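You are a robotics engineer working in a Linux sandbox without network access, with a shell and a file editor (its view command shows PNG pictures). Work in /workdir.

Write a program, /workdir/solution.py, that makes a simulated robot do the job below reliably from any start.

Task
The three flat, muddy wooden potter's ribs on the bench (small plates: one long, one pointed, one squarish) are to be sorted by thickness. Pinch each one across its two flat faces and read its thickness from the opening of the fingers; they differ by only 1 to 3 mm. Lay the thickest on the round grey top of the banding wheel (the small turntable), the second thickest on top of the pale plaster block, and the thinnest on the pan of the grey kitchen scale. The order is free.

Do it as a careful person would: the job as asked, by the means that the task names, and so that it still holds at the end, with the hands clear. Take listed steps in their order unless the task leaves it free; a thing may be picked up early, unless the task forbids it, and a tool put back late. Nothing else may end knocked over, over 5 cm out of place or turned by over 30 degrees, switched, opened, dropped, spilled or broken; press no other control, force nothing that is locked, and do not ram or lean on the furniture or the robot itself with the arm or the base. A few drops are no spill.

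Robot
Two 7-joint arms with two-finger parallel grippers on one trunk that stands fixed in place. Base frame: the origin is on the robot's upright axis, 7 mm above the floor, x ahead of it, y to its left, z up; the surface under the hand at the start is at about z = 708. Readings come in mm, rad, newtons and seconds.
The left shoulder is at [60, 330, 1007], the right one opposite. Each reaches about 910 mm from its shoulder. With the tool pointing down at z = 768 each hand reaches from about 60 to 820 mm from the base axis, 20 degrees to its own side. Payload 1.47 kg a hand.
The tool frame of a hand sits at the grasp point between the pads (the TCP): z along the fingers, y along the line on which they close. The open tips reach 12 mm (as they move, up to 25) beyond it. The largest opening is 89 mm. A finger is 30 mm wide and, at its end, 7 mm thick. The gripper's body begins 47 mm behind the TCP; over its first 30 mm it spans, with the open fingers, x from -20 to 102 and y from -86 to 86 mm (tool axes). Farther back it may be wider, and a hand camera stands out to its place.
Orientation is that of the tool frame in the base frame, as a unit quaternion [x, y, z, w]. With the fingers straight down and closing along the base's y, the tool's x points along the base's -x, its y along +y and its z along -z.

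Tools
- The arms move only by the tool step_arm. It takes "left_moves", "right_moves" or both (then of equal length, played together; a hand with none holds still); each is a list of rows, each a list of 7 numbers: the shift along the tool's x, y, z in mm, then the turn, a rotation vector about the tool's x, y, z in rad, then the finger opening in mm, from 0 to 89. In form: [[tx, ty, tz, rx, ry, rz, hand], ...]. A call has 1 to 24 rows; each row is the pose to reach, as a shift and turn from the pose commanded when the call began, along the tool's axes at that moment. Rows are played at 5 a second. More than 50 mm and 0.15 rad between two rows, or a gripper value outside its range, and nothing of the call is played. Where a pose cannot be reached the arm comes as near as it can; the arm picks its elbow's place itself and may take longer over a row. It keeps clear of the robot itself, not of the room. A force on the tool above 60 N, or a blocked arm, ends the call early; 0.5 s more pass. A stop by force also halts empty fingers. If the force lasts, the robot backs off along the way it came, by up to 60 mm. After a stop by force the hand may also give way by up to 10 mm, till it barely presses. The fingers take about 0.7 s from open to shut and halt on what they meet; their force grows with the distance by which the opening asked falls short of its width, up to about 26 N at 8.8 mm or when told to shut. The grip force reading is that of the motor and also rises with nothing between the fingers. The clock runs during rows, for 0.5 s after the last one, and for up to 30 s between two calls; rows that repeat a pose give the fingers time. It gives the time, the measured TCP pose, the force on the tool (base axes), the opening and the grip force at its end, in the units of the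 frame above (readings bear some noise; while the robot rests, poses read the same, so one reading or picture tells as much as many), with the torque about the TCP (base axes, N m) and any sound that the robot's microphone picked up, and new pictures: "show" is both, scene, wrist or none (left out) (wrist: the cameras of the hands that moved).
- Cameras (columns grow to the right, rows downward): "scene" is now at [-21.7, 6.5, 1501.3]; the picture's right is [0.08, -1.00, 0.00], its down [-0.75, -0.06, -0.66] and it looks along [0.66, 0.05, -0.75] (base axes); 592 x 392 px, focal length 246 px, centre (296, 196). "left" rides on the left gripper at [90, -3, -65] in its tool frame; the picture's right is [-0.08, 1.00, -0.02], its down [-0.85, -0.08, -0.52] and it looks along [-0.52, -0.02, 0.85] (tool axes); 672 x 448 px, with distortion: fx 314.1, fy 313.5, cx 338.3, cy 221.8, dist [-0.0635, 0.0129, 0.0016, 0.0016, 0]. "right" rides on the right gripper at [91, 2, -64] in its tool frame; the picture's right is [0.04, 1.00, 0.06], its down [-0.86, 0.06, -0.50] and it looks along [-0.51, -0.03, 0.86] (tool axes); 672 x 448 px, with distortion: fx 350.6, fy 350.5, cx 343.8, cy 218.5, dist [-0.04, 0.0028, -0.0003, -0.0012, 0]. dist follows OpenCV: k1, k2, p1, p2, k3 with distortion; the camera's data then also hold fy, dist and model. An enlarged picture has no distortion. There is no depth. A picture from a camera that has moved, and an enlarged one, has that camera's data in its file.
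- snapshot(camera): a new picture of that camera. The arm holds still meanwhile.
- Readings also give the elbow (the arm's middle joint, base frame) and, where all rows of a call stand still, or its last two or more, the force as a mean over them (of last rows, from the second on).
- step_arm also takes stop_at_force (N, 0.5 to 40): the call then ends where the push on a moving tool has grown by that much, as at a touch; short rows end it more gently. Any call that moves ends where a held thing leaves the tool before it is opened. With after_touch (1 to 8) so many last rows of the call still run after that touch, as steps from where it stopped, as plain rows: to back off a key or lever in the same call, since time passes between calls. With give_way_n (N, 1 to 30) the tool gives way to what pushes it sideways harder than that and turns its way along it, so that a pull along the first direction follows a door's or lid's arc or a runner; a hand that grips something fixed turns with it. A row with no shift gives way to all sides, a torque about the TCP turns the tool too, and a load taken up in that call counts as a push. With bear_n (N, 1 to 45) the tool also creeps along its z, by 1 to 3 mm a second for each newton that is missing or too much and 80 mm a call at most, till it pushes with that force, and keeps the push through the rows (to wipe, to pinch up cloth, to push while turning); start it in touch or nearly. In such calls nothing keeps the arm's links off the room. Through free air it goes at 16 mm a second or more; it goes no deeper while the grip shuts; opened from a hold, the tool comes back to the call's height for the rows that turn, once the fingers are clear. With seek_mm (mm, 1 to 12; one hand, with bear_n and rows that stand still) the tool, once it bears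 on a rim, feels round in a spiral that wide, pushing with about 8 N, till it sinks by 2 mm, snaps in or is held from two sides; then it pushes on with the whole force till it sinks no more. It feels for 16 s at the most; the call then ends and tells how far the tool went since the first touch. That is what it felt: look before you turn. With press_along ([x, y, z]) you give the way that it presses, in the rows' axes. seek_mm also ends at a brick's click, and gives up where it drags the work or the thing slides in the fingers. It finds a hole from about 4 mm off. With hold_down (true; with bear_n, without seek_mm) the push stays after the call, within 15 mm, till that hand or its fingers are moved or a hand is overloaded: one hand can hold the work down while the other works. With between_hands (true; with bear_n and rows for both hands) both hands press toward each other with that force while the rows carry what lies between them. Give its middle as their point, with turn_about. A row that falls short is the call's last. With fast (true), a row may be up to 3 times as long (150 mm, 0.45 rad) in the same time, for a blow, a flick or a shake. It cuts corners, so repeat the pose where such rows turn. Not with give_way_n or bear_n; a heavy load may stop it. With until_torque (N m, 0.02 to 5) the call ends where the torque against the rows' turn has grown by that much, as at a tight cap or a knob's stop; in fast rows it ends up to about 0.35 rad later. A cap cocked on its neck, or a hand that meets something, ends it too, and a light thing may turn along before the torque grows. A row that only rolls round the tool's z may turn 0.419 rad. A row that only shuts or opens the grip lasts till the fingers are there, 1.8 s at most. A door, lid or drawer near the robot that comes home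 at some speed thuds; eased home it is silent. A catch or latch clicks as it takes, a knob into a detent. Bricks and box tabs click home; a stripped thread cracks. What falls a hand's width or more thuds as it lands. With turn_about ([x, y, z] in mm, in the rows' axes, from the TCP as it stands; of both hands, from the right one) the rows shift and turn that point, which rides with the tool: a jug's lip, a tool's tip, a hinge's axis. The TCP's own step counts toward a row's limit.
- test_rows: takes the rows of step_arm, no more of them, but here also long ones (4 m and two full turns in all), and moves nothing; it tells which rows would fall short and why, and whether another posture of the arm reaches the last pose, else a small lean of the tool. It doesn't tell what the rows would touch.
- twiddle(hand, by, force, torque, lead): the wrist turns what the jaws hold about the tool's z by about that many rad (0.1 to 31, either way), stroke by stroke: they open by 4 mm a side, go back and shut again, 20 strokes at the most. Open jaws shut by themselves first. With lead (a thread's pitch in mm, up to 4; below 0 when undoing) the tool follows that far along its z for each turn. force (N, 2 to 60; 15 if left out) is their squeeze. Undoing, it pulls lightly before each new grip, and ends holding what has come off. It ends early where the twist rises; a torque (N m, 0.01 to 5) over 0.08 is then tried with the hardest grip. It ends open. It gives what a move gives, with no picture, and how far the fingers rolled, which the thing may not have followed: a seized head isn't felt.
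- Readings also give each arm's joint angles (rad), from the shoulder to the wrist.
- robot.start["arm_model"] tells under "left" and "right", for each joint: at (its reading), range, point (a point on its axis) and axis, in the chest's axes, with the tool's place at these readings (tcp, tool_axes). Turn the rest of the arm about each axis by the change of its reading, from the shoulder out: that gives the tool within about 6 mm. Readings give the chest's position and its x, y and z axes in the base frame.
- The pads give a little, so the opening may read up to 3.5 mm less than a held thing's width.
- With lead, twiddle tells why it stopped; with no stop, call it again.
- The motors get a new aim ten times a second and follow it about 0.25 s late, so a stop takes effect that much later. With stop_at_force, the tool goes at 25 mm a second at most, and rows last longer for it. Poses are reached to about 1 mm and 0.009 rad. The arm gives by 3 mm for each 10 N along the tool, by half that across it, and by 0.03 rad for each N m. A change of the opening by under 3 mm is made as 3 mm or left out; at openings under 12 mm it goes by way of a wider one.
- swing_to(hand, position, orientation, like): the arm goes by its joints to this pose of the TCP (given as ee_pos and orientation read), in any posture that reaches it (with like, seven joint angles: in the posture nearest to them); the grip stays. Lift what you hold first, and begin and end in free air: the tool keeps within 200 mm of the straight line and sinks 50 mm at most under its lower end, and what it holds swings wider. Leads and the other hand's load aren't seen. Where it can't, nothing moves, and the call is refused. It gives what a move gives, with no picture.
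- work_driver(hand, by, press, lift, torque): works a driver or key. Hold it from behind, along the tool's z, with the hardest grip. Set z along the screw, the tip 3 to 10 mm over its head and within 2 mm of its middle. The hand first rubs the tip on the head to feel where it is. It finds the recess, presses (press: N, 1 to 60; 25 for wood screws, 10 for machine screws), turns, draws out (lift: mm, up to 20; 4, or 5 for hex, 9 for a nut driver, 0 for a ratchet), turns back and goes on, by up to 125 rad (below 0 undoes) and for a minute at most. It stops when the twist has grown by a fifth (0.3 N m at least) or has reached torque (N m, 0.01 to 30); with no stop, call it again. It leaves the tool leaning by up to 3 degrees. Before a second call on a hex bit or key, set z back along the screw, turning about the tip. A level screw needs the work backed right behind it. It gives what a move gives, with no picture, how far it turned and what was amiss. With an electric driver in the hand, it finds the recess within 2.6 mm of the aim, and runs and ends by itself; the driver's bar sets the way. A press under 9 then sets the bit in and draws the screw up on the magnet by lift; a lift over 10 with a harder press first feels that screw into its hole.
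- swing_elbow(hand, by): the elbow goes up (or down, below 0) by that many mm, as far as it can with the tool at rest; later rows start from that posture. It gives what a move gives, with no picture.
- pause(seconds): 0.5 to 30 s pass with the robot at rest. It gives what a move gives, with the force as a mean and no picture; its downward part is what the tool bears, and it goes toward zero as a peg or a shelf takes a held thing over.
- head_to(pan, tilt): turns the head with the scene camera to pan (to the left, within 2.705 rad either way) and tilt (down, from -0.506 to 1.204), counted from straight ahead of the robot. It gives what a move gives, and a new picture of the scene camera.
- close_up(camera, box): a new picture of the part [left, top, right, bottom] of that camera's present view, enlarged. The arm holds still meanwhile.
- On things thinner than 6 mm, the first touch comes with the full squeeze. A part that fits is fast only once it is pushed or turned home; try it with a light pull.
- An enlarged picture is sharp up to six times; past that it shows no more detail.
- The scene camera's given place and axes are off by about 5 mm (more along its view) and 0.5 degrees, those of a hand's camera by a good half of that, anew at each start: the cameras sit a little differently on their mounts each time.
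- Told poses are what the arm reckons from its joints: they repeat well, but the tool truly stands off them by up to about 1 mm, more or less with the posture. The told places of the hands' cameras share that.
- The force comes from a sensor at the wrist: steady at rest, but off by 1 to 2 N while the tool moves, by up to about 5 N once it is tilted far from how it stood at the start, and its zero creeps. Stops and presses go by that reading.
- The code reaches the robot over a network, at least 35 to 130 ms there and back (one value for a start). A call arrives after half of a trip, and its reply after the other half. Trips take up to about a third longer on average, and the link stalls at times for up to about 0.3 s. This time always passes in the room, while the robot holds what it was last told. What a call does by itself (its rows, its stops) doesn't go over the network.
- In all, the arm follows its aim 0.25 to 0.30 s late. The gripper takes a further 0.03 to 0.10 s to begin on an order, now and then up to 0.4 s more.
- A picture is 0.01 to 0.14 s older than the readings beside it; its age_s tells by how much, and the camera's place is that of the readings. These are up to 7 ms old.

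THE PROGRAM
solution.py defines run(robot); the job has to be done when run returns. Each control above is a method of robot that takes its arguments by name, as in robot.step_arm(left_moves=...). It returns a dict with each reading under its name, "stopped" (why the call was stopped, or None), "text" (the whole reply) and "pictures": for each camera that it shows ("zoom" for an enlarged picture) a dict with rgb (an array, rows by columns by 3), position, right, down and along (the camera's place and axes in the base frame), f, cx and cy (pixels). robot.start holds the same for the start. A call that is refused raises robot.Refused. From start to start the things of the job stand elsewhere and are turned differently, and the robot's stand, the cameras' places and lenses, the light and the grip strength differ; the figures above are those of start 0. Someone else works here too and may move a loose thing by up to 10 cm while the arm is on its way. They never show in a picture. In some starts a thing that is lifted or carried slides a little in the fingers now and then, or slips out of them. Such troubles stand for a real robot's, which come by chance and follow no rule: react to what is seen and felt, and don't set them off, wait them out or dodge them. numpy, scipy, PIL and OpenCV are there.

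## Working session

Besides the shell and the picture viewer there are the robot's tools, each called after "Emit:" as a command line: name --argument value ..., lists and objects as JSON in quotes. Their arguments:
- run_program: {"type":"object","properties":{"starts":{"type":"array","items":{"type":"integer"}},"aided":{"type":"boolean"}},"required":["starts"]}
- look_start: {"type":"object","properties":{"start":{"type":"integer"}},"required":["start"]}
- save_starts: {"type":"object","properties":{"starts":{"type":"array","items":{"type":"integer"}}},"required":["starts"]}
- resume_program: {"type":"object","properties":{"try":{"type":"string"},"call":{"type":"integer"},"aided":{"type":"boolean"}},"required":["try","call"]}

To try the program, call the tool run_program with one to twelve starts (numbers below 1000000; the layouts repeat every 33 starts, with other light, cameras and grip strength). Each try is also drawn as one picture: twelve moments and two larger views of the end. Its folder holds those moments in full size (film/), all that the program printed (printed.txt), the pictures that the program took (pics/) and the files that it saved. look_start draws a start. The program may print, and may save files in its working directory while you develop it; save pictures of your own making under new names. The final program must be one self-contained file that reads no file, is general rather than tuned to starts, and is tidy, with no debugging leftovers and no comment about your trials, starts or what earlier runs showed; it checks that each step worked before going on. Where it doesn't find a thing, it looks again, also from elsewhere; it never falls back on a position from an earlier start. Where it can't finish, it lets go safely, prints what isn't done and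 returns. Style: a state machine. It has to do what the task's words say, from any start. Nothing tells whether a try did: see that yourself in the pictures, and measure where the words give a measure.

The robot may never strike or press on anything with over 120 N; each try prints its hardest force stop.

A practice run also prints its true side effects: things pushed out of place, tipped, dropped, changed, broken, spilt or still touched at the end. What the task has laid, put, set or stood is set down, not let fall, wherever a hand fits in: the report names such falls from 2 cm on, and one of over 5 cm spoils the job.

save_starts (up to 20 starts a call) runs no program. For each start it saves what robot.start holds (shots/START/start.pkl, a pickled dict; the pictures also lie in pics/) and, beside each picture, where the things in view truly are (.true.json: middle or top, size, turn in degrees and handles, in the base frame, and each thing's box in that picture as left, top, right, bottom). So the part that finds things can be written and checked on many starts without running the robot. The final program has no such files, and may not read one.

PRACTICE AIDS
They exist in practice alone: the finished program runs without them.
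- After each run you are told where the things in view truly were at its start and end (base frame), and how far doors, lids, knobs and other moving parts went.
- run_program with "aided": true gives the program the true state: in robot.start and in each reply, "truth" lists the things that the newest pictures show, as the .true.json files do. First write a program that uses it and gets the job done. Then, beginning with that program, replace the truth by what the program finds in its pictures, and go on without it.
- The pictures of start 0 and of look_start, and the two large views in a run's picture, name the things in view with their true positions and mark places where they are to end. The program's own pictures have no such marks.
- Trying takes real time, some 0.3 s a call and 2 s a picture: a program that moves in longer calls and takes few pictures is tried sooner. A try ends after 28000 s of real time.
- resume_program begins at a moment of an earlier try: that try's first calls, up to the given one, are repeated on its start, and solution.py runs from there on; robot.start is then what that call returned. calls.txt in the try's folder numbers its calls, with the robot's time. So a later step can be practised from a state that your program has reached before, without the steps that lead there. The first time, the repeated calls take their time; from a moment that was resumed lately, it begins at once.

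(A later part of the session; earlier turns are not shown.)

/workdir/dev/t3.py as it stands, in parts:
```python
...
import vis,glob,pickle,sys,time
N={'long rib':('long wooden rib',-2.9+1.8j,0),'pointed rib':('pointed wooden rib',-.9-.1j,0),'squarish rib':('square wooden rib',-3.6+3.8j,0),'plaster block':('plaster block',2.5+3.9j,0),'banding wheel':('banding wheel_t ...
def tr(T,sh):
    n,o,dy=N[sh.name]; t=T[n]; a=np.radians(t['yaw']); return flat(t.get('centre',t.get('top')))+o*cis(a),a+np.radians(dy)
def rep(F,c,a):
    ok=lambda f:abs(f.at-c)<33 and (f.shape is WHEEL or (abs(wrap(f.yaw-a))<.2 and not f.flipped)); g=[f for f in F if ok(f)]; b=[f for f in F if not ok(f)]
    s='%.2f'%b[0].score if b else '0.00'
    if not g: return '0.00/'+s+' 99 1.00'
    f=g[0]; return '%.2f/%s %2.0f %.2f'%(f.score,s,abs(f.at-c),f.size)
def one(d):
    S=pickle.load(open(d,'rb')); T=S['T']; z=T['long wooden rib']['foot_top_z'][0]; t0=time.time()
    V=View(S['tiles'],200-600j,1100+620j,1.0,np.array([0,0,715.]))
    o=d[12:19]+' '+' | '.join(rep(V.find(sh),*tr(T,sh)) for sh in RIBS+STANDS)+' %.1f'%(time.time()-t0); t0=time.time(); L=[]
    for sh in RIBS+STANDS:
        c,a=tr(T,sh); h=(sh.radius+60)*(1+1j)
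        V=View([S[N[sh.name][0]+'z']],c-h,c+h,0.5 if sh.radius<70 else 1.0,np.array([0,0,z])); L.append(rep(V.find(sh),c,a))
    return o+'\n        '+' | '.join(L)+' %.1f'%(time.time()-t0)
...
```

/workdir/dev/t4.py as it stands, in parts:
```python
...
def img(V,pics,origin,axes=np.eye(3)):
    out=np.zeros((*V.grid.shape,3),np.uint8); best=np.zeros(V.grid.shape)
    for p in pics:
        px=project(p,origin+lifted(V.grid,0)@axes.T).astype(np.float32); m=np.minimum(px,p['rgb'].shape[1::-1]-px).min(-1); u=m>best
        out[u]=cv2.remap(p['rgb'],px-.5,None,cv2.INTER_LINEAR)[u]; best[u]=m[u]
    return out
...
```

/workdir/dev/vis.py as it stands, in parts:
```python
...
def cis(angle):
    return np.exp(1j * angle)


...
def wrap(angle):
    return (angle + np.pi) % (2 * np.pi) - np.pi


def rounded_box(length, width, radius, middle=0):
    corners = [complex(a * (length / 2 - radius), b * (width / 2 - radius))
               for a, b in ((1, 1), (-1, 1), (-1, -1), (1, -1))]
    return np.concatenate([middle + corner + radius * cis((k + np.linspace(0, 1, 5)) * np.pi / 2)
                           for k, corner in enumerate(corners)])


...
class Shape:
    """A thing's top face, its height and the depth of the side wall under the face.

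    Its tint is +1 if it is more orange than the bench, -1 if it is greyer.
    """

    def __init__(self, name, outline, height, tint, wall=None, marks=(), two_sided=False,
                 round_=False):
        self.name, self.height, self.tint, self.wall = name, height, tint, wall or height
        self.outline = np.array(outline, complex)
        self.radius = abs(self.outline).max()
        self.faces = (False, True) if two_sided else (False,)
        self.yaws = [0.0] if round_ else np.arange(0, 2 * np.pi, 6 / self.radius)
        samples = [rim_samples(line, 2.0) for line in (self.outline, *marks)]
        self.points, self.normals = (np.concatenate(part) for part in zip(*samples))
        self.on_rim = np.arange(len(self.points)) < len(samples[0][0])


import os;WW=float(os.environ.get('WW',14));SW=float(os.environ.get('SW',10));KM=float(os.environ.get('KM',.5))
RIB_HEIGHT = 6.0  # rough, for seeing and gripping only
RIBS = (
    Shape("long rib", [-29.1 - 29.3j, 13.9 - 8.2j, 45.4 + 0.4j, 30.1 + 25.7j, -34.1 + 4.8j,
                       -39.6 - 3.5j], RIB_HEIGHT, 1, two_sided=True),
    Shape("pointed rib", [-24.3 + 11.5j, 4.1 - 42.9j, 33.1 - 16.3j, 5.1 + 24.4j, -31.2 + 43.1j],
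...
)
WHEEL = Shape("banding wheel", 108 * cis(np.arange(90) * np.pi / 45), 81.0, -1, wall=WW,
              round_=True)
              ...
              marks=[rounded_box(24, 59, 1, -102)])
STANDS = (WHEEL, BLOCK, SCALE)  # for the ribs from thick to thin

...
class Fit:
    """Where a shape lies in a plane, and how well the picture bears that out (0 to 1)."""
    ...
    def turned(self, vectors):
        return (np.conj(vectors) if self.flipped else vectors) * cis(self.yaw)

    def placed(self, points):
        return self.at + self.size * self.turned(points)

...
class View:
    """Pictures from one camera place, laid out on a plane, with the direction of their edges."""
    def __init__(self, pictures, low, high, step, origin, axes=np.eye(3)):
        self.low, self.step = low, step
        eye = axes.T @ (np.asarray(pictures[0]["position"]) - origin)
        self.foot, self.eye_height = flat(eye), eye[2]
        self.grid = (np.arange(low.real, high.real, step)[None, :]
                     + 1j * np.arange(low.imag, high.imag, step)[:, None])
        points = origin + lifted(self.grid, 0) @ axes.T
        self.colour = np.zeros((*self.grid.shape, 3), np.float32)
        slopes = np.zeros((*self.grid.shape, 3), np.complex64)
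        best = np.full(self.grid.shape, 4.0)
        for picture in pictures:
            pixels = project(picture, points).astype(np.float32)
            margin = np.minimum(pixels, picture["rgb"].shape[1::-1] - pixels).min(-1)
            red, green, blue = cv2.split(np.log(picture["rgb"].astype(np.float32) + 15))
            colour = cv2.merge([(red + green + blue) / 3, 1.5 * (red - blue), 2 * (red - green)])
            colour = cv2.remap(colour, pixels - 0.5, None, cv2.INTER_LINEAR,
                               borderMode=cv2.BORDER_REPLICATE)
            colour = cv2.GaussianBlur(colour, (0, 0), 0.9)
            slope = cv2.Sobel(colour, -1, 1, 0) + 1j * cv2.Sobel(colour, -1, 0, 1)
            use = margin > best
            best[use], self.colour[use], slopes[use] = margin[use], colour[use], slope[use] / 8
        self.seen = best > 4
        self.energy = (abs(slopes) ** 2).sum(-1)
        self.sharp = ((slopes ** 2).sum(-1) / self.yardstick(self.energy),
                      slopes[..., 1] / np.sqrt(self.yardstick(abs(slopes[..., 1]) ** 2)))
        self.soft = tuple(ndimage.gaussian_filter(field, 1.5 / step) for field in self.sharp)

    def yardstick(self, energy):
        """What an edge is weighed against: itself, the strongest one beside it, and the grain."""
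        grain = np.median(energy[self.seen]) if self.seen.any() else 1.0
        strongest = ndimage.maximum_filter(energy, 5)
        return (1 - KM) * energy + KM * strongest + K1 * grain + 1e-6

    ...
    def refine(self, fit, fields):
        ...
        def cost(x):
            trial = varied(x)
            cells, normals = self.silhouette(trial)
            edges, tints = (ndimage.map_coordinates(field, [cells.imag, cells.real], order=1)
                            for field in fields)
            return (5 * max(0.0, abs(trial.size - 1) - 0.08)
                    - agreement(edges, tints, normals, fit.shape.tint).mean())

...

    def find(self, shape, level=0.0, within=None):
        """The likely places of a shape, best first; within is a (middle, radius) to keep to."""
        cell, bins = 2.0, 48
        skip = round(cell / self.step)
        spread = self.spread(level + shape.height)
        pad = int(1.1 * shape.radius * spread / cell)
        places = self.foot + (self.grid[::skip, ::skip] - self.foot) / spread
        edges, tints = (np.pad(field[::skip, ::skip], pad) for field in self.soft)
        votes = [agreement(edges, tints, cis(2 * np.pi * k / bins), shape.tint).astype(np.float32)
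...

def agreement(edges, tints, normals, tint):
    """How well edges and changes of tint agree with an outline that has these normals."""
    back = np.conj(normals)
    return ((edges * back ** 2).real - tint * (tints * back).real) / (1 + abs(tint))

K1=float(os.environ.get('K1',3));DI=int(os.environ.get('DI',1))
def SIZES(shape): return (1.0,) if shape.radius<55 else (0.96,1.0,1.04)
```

View /workdir/dev/a.png

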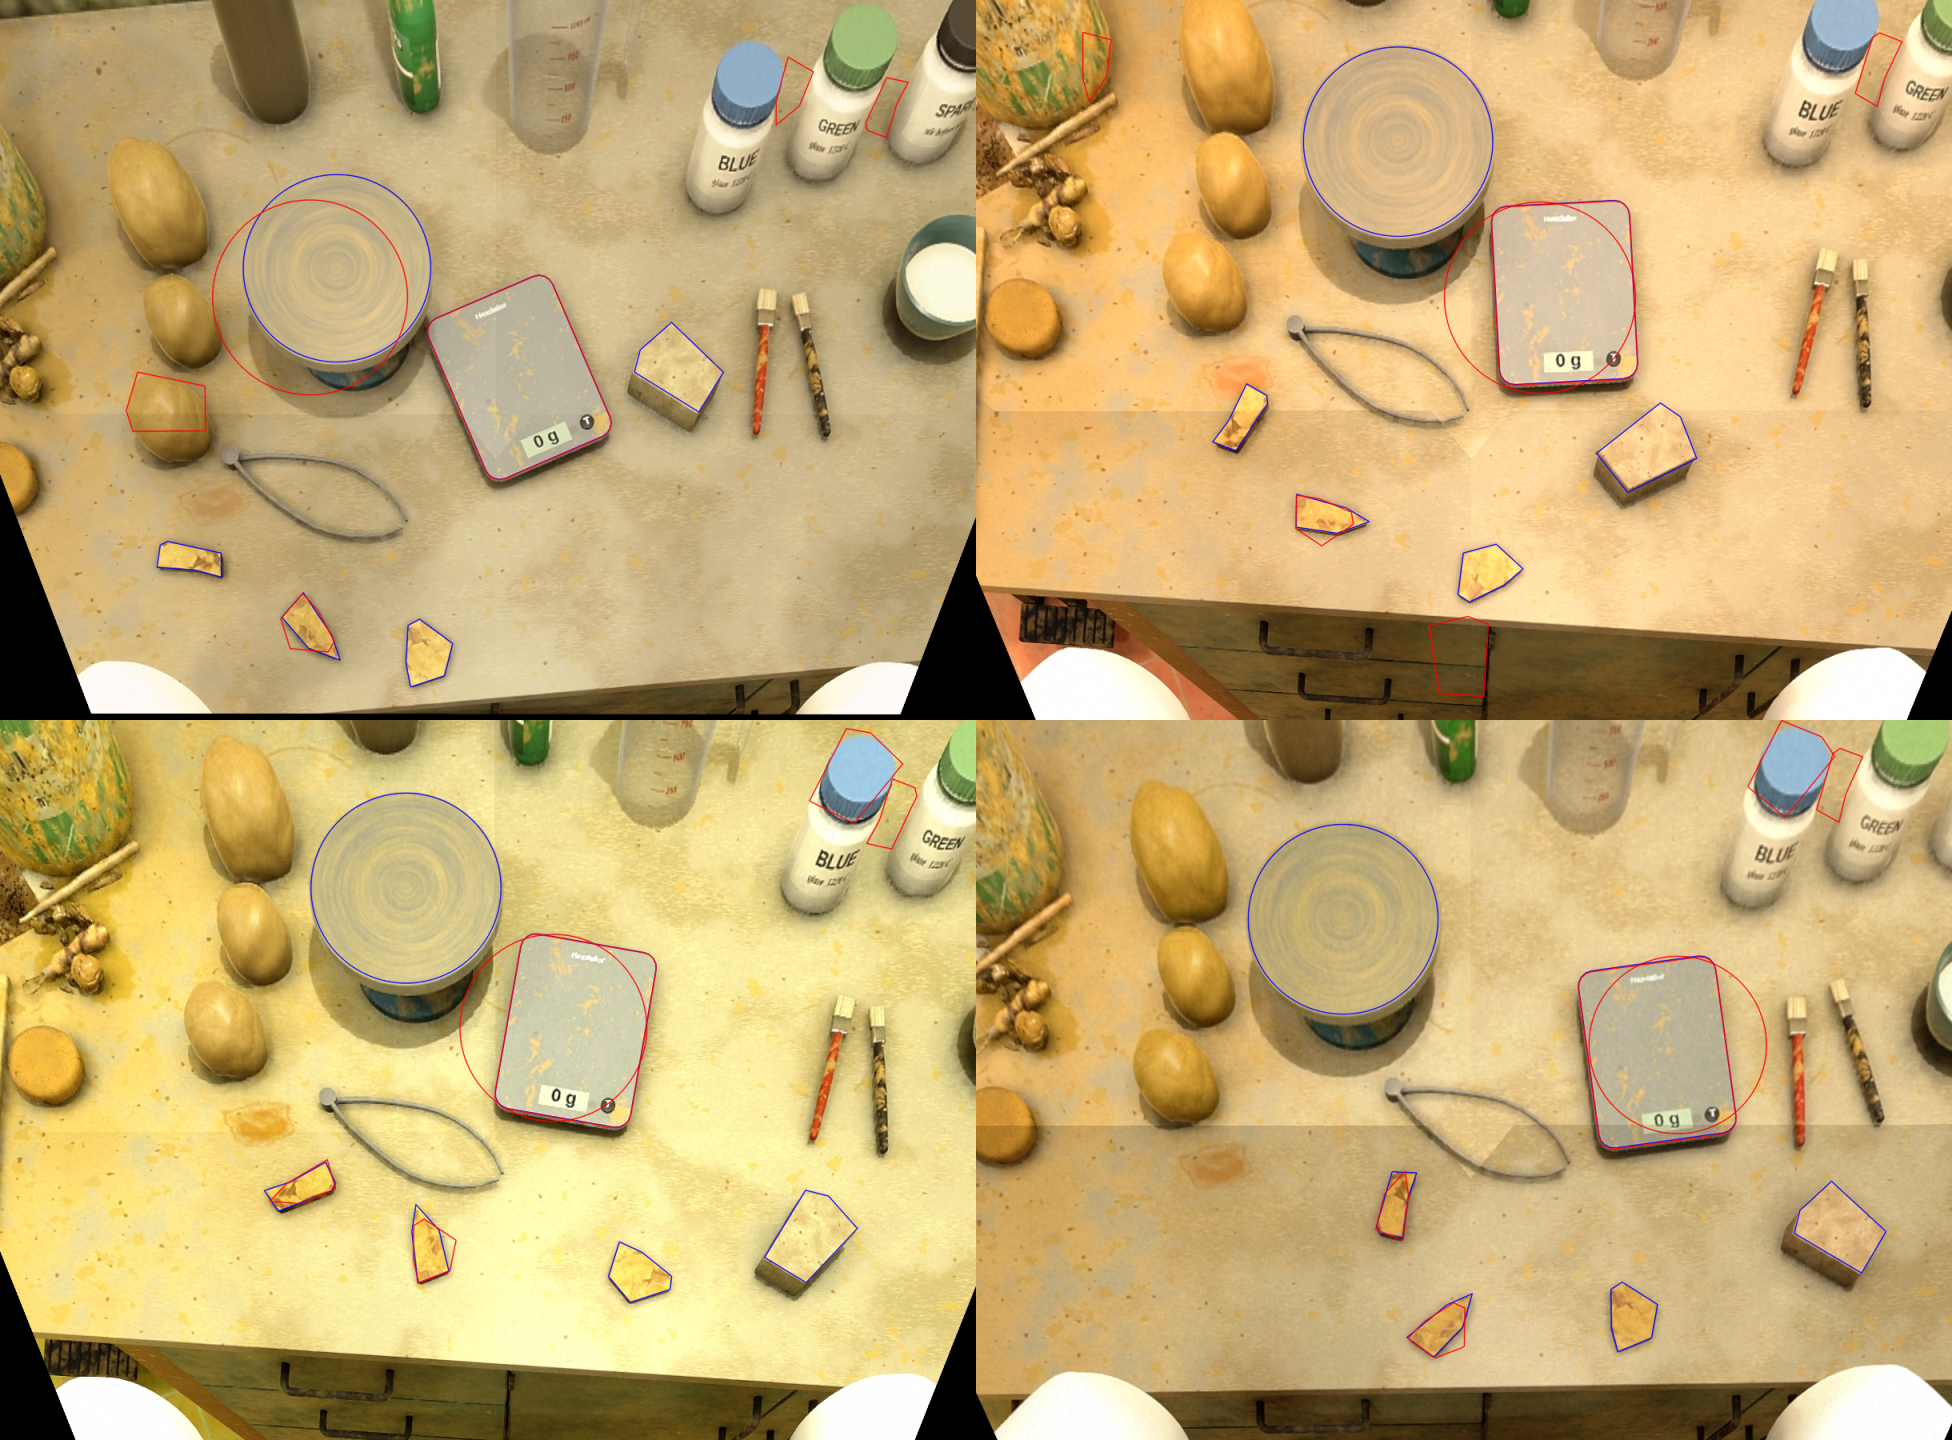

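```bash
cd /workdir/dev; python3 - <<'E'
s=open('vis.py').read()
a=s.index("import os;"); b=s.index("RIB_HEIGHT = 6.0"); s=s[:a]+s[b:]
a=s.index("WHEEL = Shape"); b=s.index("STANDS =")
s=s[:a]+'''WHEEL = Shape("banding wheel", circle(107), 81.0, -1, wall=14,
              marks=[circle(radius) for radius in (20, 35, 50, 70)])
BLOCK_TOP = np.array([-7 - 58.9j, 43.5 - 33.2j, 21.4 + 51.1j, -28.5 + 42.4j, -48.5 + 23.2j])
BLOCK = Shape("plaster block", BLOCK_TOP, 34.0, 0, marks=[BLOCK_TOP], two_sided=True)
SCALE = Shape("kitchen scale", rounded_box(213, 165, 18, -18), 18.0, -1, wall=4,  # pan at 0
              marks=[rounded_box(24, 59, 1, -102), circle(9, -102 - 54j)] * 2)
'''+s[b:]
s=s.replace("def rounded_box","def circle(radius, middle=0):\n    return middle + radius * cis(np.arange(72) * np.pi / 36)\n\n\ndef rounded_box")
s=s.replace("(1 - KM) * energy + KM * strongest + K1 * grain","0.7 * energy + 0.3 * strongest + 3 * grain")
s=s.replace("""            return (5 * max(0.0, abs(trial.size - 1) - 0.08)
                    - agreement(edges, tints, normals, fit.shape.tint).mean())""","""            return (5 * max(0.0, abs(trial.size - 1) - 0.09)
                    - agreement(edges, tints, normals, fit.shape.tint * fit.shape.on_rim).mean())""")
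a=s.index("    def find("); b=s.index("def agreement")
s=s[:a]+'''    def scan(self, trials, middle, radius):
        """Slides each trial over the plane within a circle; gives its best few places."""
        cell, bins = 2.0, 48
        shape, skip = trials[0].shape, round(cell / self.step)
        spread = self.spread(trials[0].level + shape.height)
        places = self.foot + (self.grid[::skip, ::skip] - self.foot) / spread
        inside = abs(places - middle) < radius
        if not inside.any():
            return []
        window = ndimage.find_objects(inside.astype(int))[0]
        places, inside = places[window], inside[window]
        rows, columns = places.shape
        pad = int(1.1 * shape.radius * spread / cell)
        padded = tuple(slice(part.start, part.stop + 2 * pad) for part in window)
        edges, tints = (np.pad(field[::skip, ::skip], pad)[padded] for field in self.soft)
        votes = [cv2.dilate(agreement(edges, tints, normal, shape.tint).astype(np.float32), None)
                 for normal in cis(2 * np.pi * np.arange(bins) / bins)]
        few = slice(None, None, max(1, len(shape.points) // 70))
        peaks = []
        for trial in trials:
            offsets = np.round(trial.placed(shape.points[few]) * spread / cell) + pad * (1 + 1j)
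            turns = np.round(np.angle(trial.turned(shape.normals[few])) * bins / (2 * np.pi))
            total = np.where(inside, 0, -1e3).astype(np.float32)
            for x, y, k in np.array([offsets.real, offsets.imag, turns], int).T:
                total += votes[k][y:y + rows, x:x + columns]
            for _ in range(3):
                y, x = np.unravel_index(np.argmax(total), total.shape)
                if total[y, x] > 0:
                    peaks.append(replace(trial, at=places[y, x], score=total[y, x]))
                total[max(0, y - 15):y + 15, max(0, x - 15):x + 15] = 0
        return peaks

    def find(self, shape, middle, radius, level=0.0, like=None):
        """The likely places of a shape, best first; with like, only those turned much like it."""
        trials = [Fit(shape, 0j, yaw, flipped, size, level)
                  for flipped in shape.faces for yaw in shape.yaws for size in shape.sizes]
        if like is not None:
            trials = [trial for trial in trials if trial.turned_like(like, 0.7)]
        chosen = []
        for peak in sorted(self.scan(trials, middle, radius), key=lambda fit: -fit.score):
            near = [fit for fit in chosen if abs(peak.at - fit.at) < 25]
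            if len(near) < 3 and not any(peak.turned_like(fit, 0.3) for fit in near):
                chosen.append(peak)
            if len(chosen) >= (16 if radius > 200 else 5):
                break
        fits = [self.refine(self.refine(fit, self.soft), self.sharp) for fit in chosen]
        return sorted(fits, key=lambda fit: -fit.score)

    def busy(self):
        """The cells that show edges of things (not specks of mud), or no bench at all."""
        strong = self.energy * (1 / self.step) ** 2 > BZ
        labels, count = ndimage.label(ndimage.binary_dilation(strong, iterations=2))
        areas = np.bincount(labels.ravel(), minlength=count + 1) * self.step ** 2
        light = self.colour[..., 0]
        dark = light < np.median(light[self.seen]) - 0.7
        return (labels > 0) & (areas[labels] > 350) | dark | ~self.seen


'''+s[b:]
s=s[:s.index("K1=float")].rstrip()+"\n"
s=s.replace("        samples = [rim","        self.sizes = (1.02,) if self.radius < 55 else (0.97, 1.03)\n        samples = [rim")
s=s.replace("    def placed(self","""    def turned_like(self, other, tolerance):
        return len(self.shape.yaws) == 1 or (self.flipped == other.flipped
                                             and abs(wrap(self.yaw - other.yaw)) < tolerance)

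    def placed(self""")
s=s.replace("self.energy * (1 / self.step) ** 2 > BZ","self.energy > (0.045 * self.step) ** 2")
open('vis.py','w').write(s)
t=open('t3.py').read()
t=t.replace("rep(V.find(sh),*tr","rep(V.find(sh,250,690),*tr").replace("rep(V.find(sh),c,a)","rep(V.find(sh,c,100),c,a)")
open('t3.py','w').write(t)
E
export OMP_NUM_THREADS=1; python3 t3.py v 2>&1 | tail -7
cat > t5.py <<'E'
from t4 import *
def one(d):
    S=pickle.load(open(d,'rb')); o=np.array([0,0,715.])
    V=View(S['tiles'],200-600j,1100+620j,1.0,o); im=img(V,S['tiles'],o); im[V.busy()]=(0,0,200)
    return cv2.resize(np.ascontiguousarray(im.transpose(1,0,2)[::-1,::-1]),None,fx=.33,fy=.33,interpolation=cv2.INTER_AREA)
I=[one(s) for s in sorted(glob.glob('../runs/005*/probe.pkl'))]
cv2.imwrite('a.png',np.vstack([np.hstack(I[k:k+4]) for k in (0,4,8)])[...,::-1])
E
python3 t5.py
```

```text
start64 0.86/0.67  4 1.03 | 0.89/0.62  5 1.05 | 0.90/0.60  5 1.01 | 0.21/0.11  6 0.99 | 0.65/0.46  4 1.03 | 0.70/0.46  1 1.02 7.6
        0.90/0.53  1 1.05 | 0.91/0.46  1 1.06 | 0.90/0.46  1 1.02 | 0.25/0.00  4 1.00 | 0.84/0.61  6 1.04 | 0.76/0.47  7 1.02 1.1
min [0.58 0.82 0.81 0.21 0.56 0.7  0.8  0.89 0.9  0.25 0.63 0.74]
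fal [0.67 0.62 0.6  0.23 0.53 0.52 0.58 0.51 0.58 0.14 0.63 0.54]
mar [0.07 0.25 0.27 0.07 0.1  0.2  0.28 0.41 0.35 0.17 0.09 0.25]
err [25. 22. 19. 30. 25. 24.  5.  4.  4.  6.  6.  7.]
siz [1.04 1.05 1.01 1.   1.03 1.02 1.04 1.05 1.01 1.   1.03 1.02]
```

View /workdir/dev/a.png

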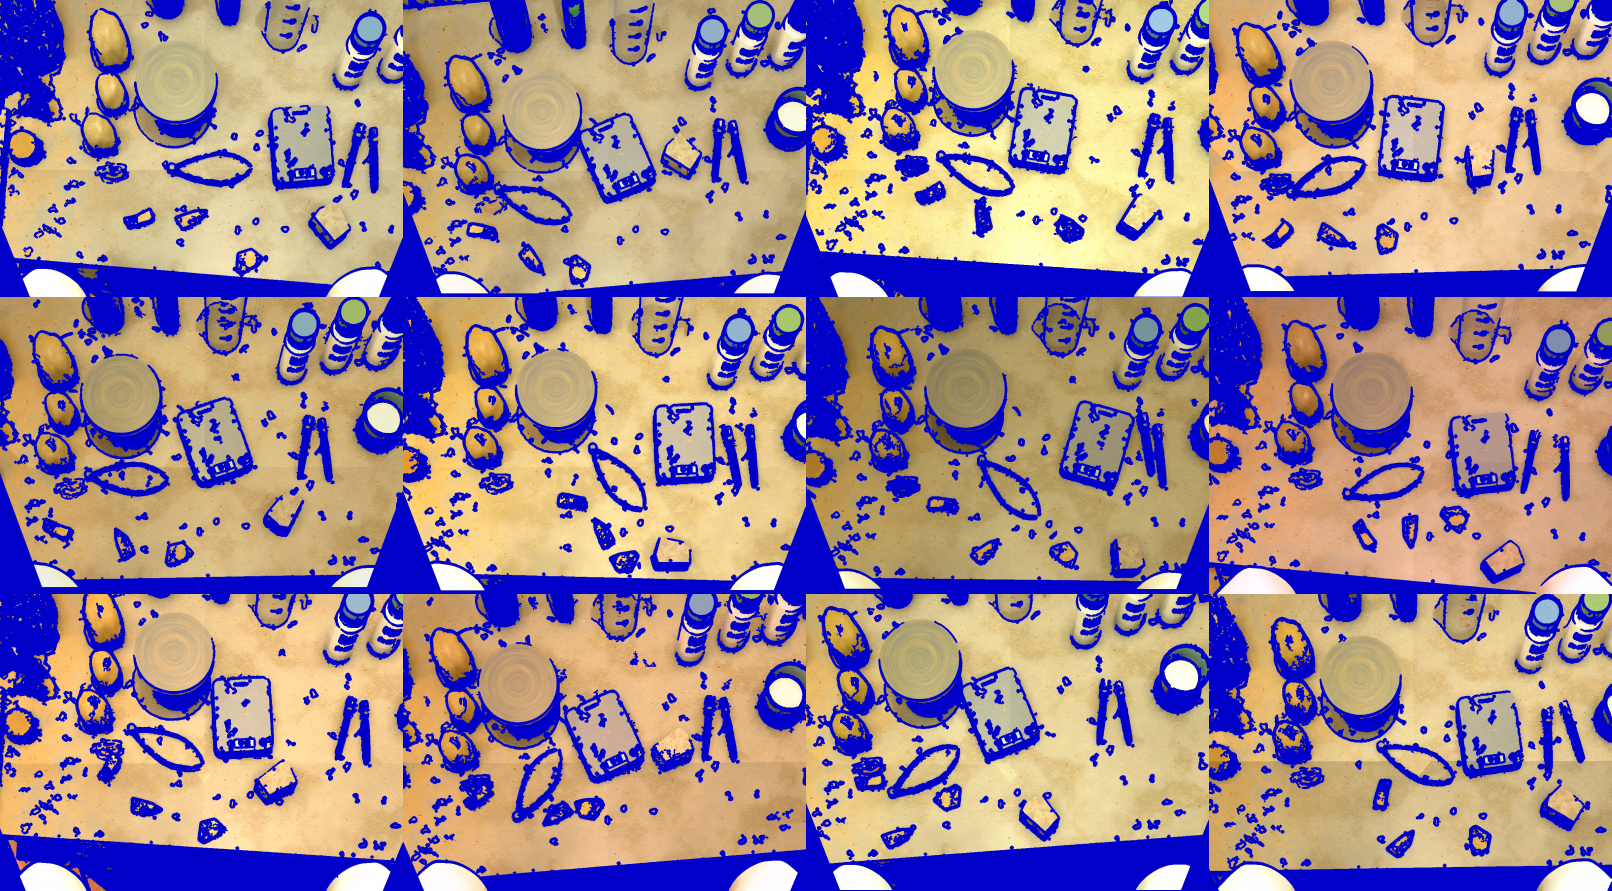

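```bash
cd /workdir/dev; python3 - <<'E'
s=open('vis.py').read()
s=s.replace('''    Its tint is +1 if it is more orange than the bench, -1 if it is greyer.
''','''    Its tint is +1 if it is more orange than the bench, -1 if it is greyer. Marks are further
    lines on the face; a gain over 1 lets faint lines count.
''')
s=s.replace('''marks=(), two_sided=False,
                 round_=False):
''','''marks=(), gain=1,
                 two_sided=False, round_=False):
''').replace("        self.outline = np.array(outline, complex)\n","        self.outline, self.gain = np.array(outline, complex), gain\n")
s=s.replace("marks=[circle(radius) for radius in (20, 35, 50, 70)])","marks=[circle(radius) for radius in (30, 50, 70)], gain=8, round_=True)")
s=s.replace("agreement(edges, tints, normals, fit.shape.tint * fit.shape.on_rim)","fit.shape.agreement(edges, tints, normals, fit.shape.on_rim)").replace("agreement(edges, tints, normal, shape.tint)","shape.agreement(edges, tints, normal, 0.5)")
s=s[:s.index("def agreement(edges")].rstrip()+"\n"
s=s.replace('''len(samples[0][0])
''','''len(samples[0][0])

    def agreement(self, edges, tints, normals, tint_weight):
        """How well edges and changes of tint agree with lines that have these normals."""
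        edges = edges * self.gain / (1 + (self.gain - 1) * abs(edges))
        back, tint = np.conj(normals), self.tint * tint_weight
        return ((edges * back ** 2).real - tint * (tints * back).real) / (1 + abs(tint))
''')
s=s.replace('''        self.energy = (abs(slopes) ** 2).sum(-1)
        self.sharp = ((slopes ** 2).sum(-1) / self.yardstick(self.energy),
                      slopes[..., 1] / np.sqrt(self.yardstick(abs(slopes[..., 1]) ** 2)))''','''        self.contrast = abs(slopes[..., 0]) / step
        energy = abs(slopes) ** 2
        self.sharp = ((slopes ** 2).sum(-1) / self.yardstick(energy.sum(-1)),
                      slopes[..., 1] / np.sqrt(self.yardstick(energy[..., 1])))''')
a=s.index("        strong = self.energy"); 
s=s[:a]+'''        labels, _ = ndimage.label(ndimage.binary_dilation(self.contrast > 0.04, iterations=2))
        long = np.array([False] + [max(labels[box].shape) * self.step > 45
                                   for box in ndimage.find_objects(labels)])
        light = self.colour[..., 0]
        return long[labels] | (light < np.median(light[self.seen]) - 0.7) | ~self.seen
'''
open('vis.py','w').write(s)
E
export OMP_NUM_THREADS=1; python3 t3.py v 2>&1 | tail -7; python3 t5.py
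```

```text
start64 0.86/0.67  4 1.03 | 0.89/0.62  5 1.05 | 0.90/0.60  5 1.01 | 0.33/0.23 16 1.03 | 0.65/0.46  4 1.03 | 0.70/0.46  1 1.02 6.1
        0.90/0.53  1 1.05 | 0.91/0.46  1 1.06 | 0.90/0.46  1 1.02 | 0.45/0.20  4 0.96 | 0.84/0.61  6 1.04 | 0.76/0.47  7 1.02 1.1
min [0.58 0.82 0.81 0.33 0.56 0.7  0.8  0.89 0.9  0.45 0.63 0.74]
fal [0.67 0.62 0.6  0.35 0.53 0.52 0.58 0.51 0.58 0.24 0.63 0.54]
mar [0.07 0.25 0.27 0.1  0.1  0.2  0.28 0.41 0.35 0.25 0.09 0.25]
err [25. 22. 19. 27. 25. 24.  5.  4.  4.  6.  6.  7.]
siz [1.04 1.05 1.01 0.99 1.03 1.02 1.04 1.05 1.01 1.   1.03 1.02]
```

View /workdir/dev/a.png

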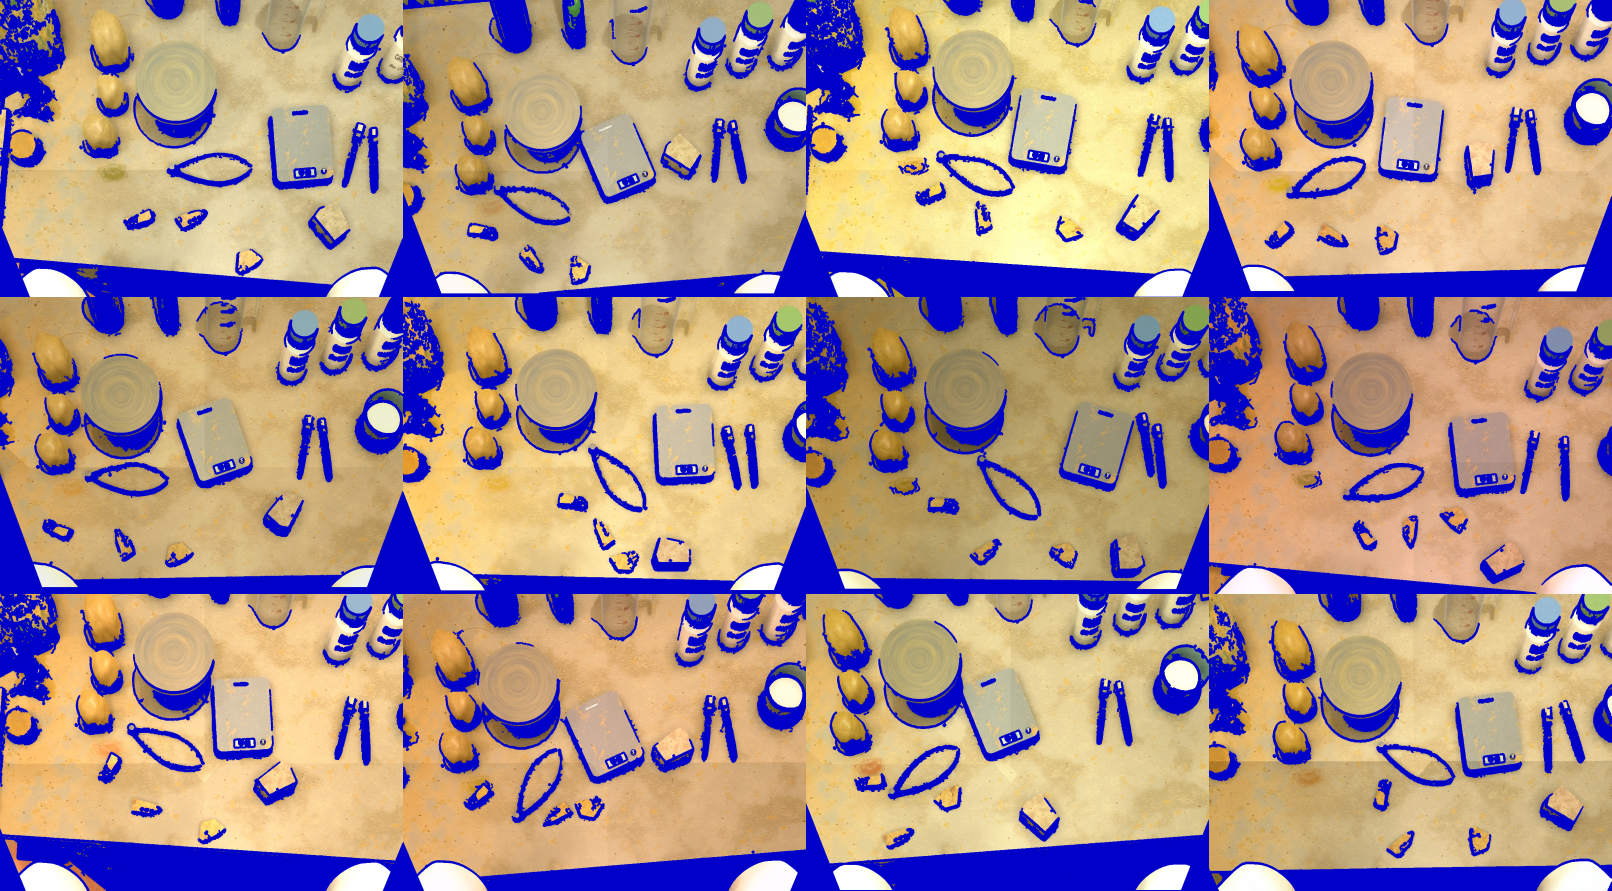

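```bash
cd /workdir/dev; cat > t6.py <<'E'
from t3 import *
from multiprocessing import Pool
VAR=[(8,(30,50,70),0,-1),(30,(30,50,70),1,-1),(30,(20,30,40,50,60,70,80,90),1,-1),(30,(20,30,40,50,60,70,80,90),0,-1),(100,(15,25,35,45,55,65,80),1,-1),(10,(15,25,35,45,55,65,80),1,-1),(30,(15,25,35,45,55,65,80),1,0)]
def one(d):
    S=pickle.load(open(d,'rb')); T=S['T']; z=T['long wooden rib']['foot_top_z'][0]; c,a=tr(T,WHEEL); out=[]
    for V,m,r in [(View(S['tiles'],200-600j,1100+620j,1.0,np.array([0,0,z])),250,690),(View([S['banding wheel_topz']],c-200-200j,c+200+200j,1.0,np.array([0,0,z])),c,130)]:
        sharp=V.sharp
        for g,rs,soft,tint in VAR:
            sh=Shape("banding wheel", circle(107), 81.0, tint, wall=14,marks=[circle(r) for r in rs], gain=g, round_=True)
            V.sharp=V.soft if soft else sharp
            F=V.find(sh,m,r); good=[f for f in F if abs(f.at-c)<30]; bad=[f for f in F if abs(f.at-c)>=30]
            out.append([good[0].score if good else 0,bad[0].score if bad else 0,abs(good[0].at-c) if good else 99])
    return out
A=np.array(Pool(2).map(one,sorted(glob.glob('../runs/005*/probe.pkl')))); np.set_printoptions(precision=2,linewidth=200,suppress=True)
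print(A[...,0].min(0));print(A[...,1].max(0));print((A[...,0]-A[...,1]).min(0));print(A[...,2].mean(0))
E
OMP_NUM_THREADS=1 python3 t6.py
```

```text
[0.33 0.64 0.61 0.51 0.68 0.46 0.68 0.45 0.63 0.65 0.55 0.69 0.49 0.69]
[0.33 0.65 0.49 0.4  0.46 0.39 0.41 0.28 0.34 0.   0.   0.   0.37 0.  ]
[0.09 0.1  0.2  0.21 0.33 0.15 0.27 0.25 0.36 0.65 0.55 0.69 0.25 0.69]
[8.52 7.25 8.   8.39 8.88 8.4  7.97 3.51 4.33 2.71 2.7  4.11 2.76 3.96]
```

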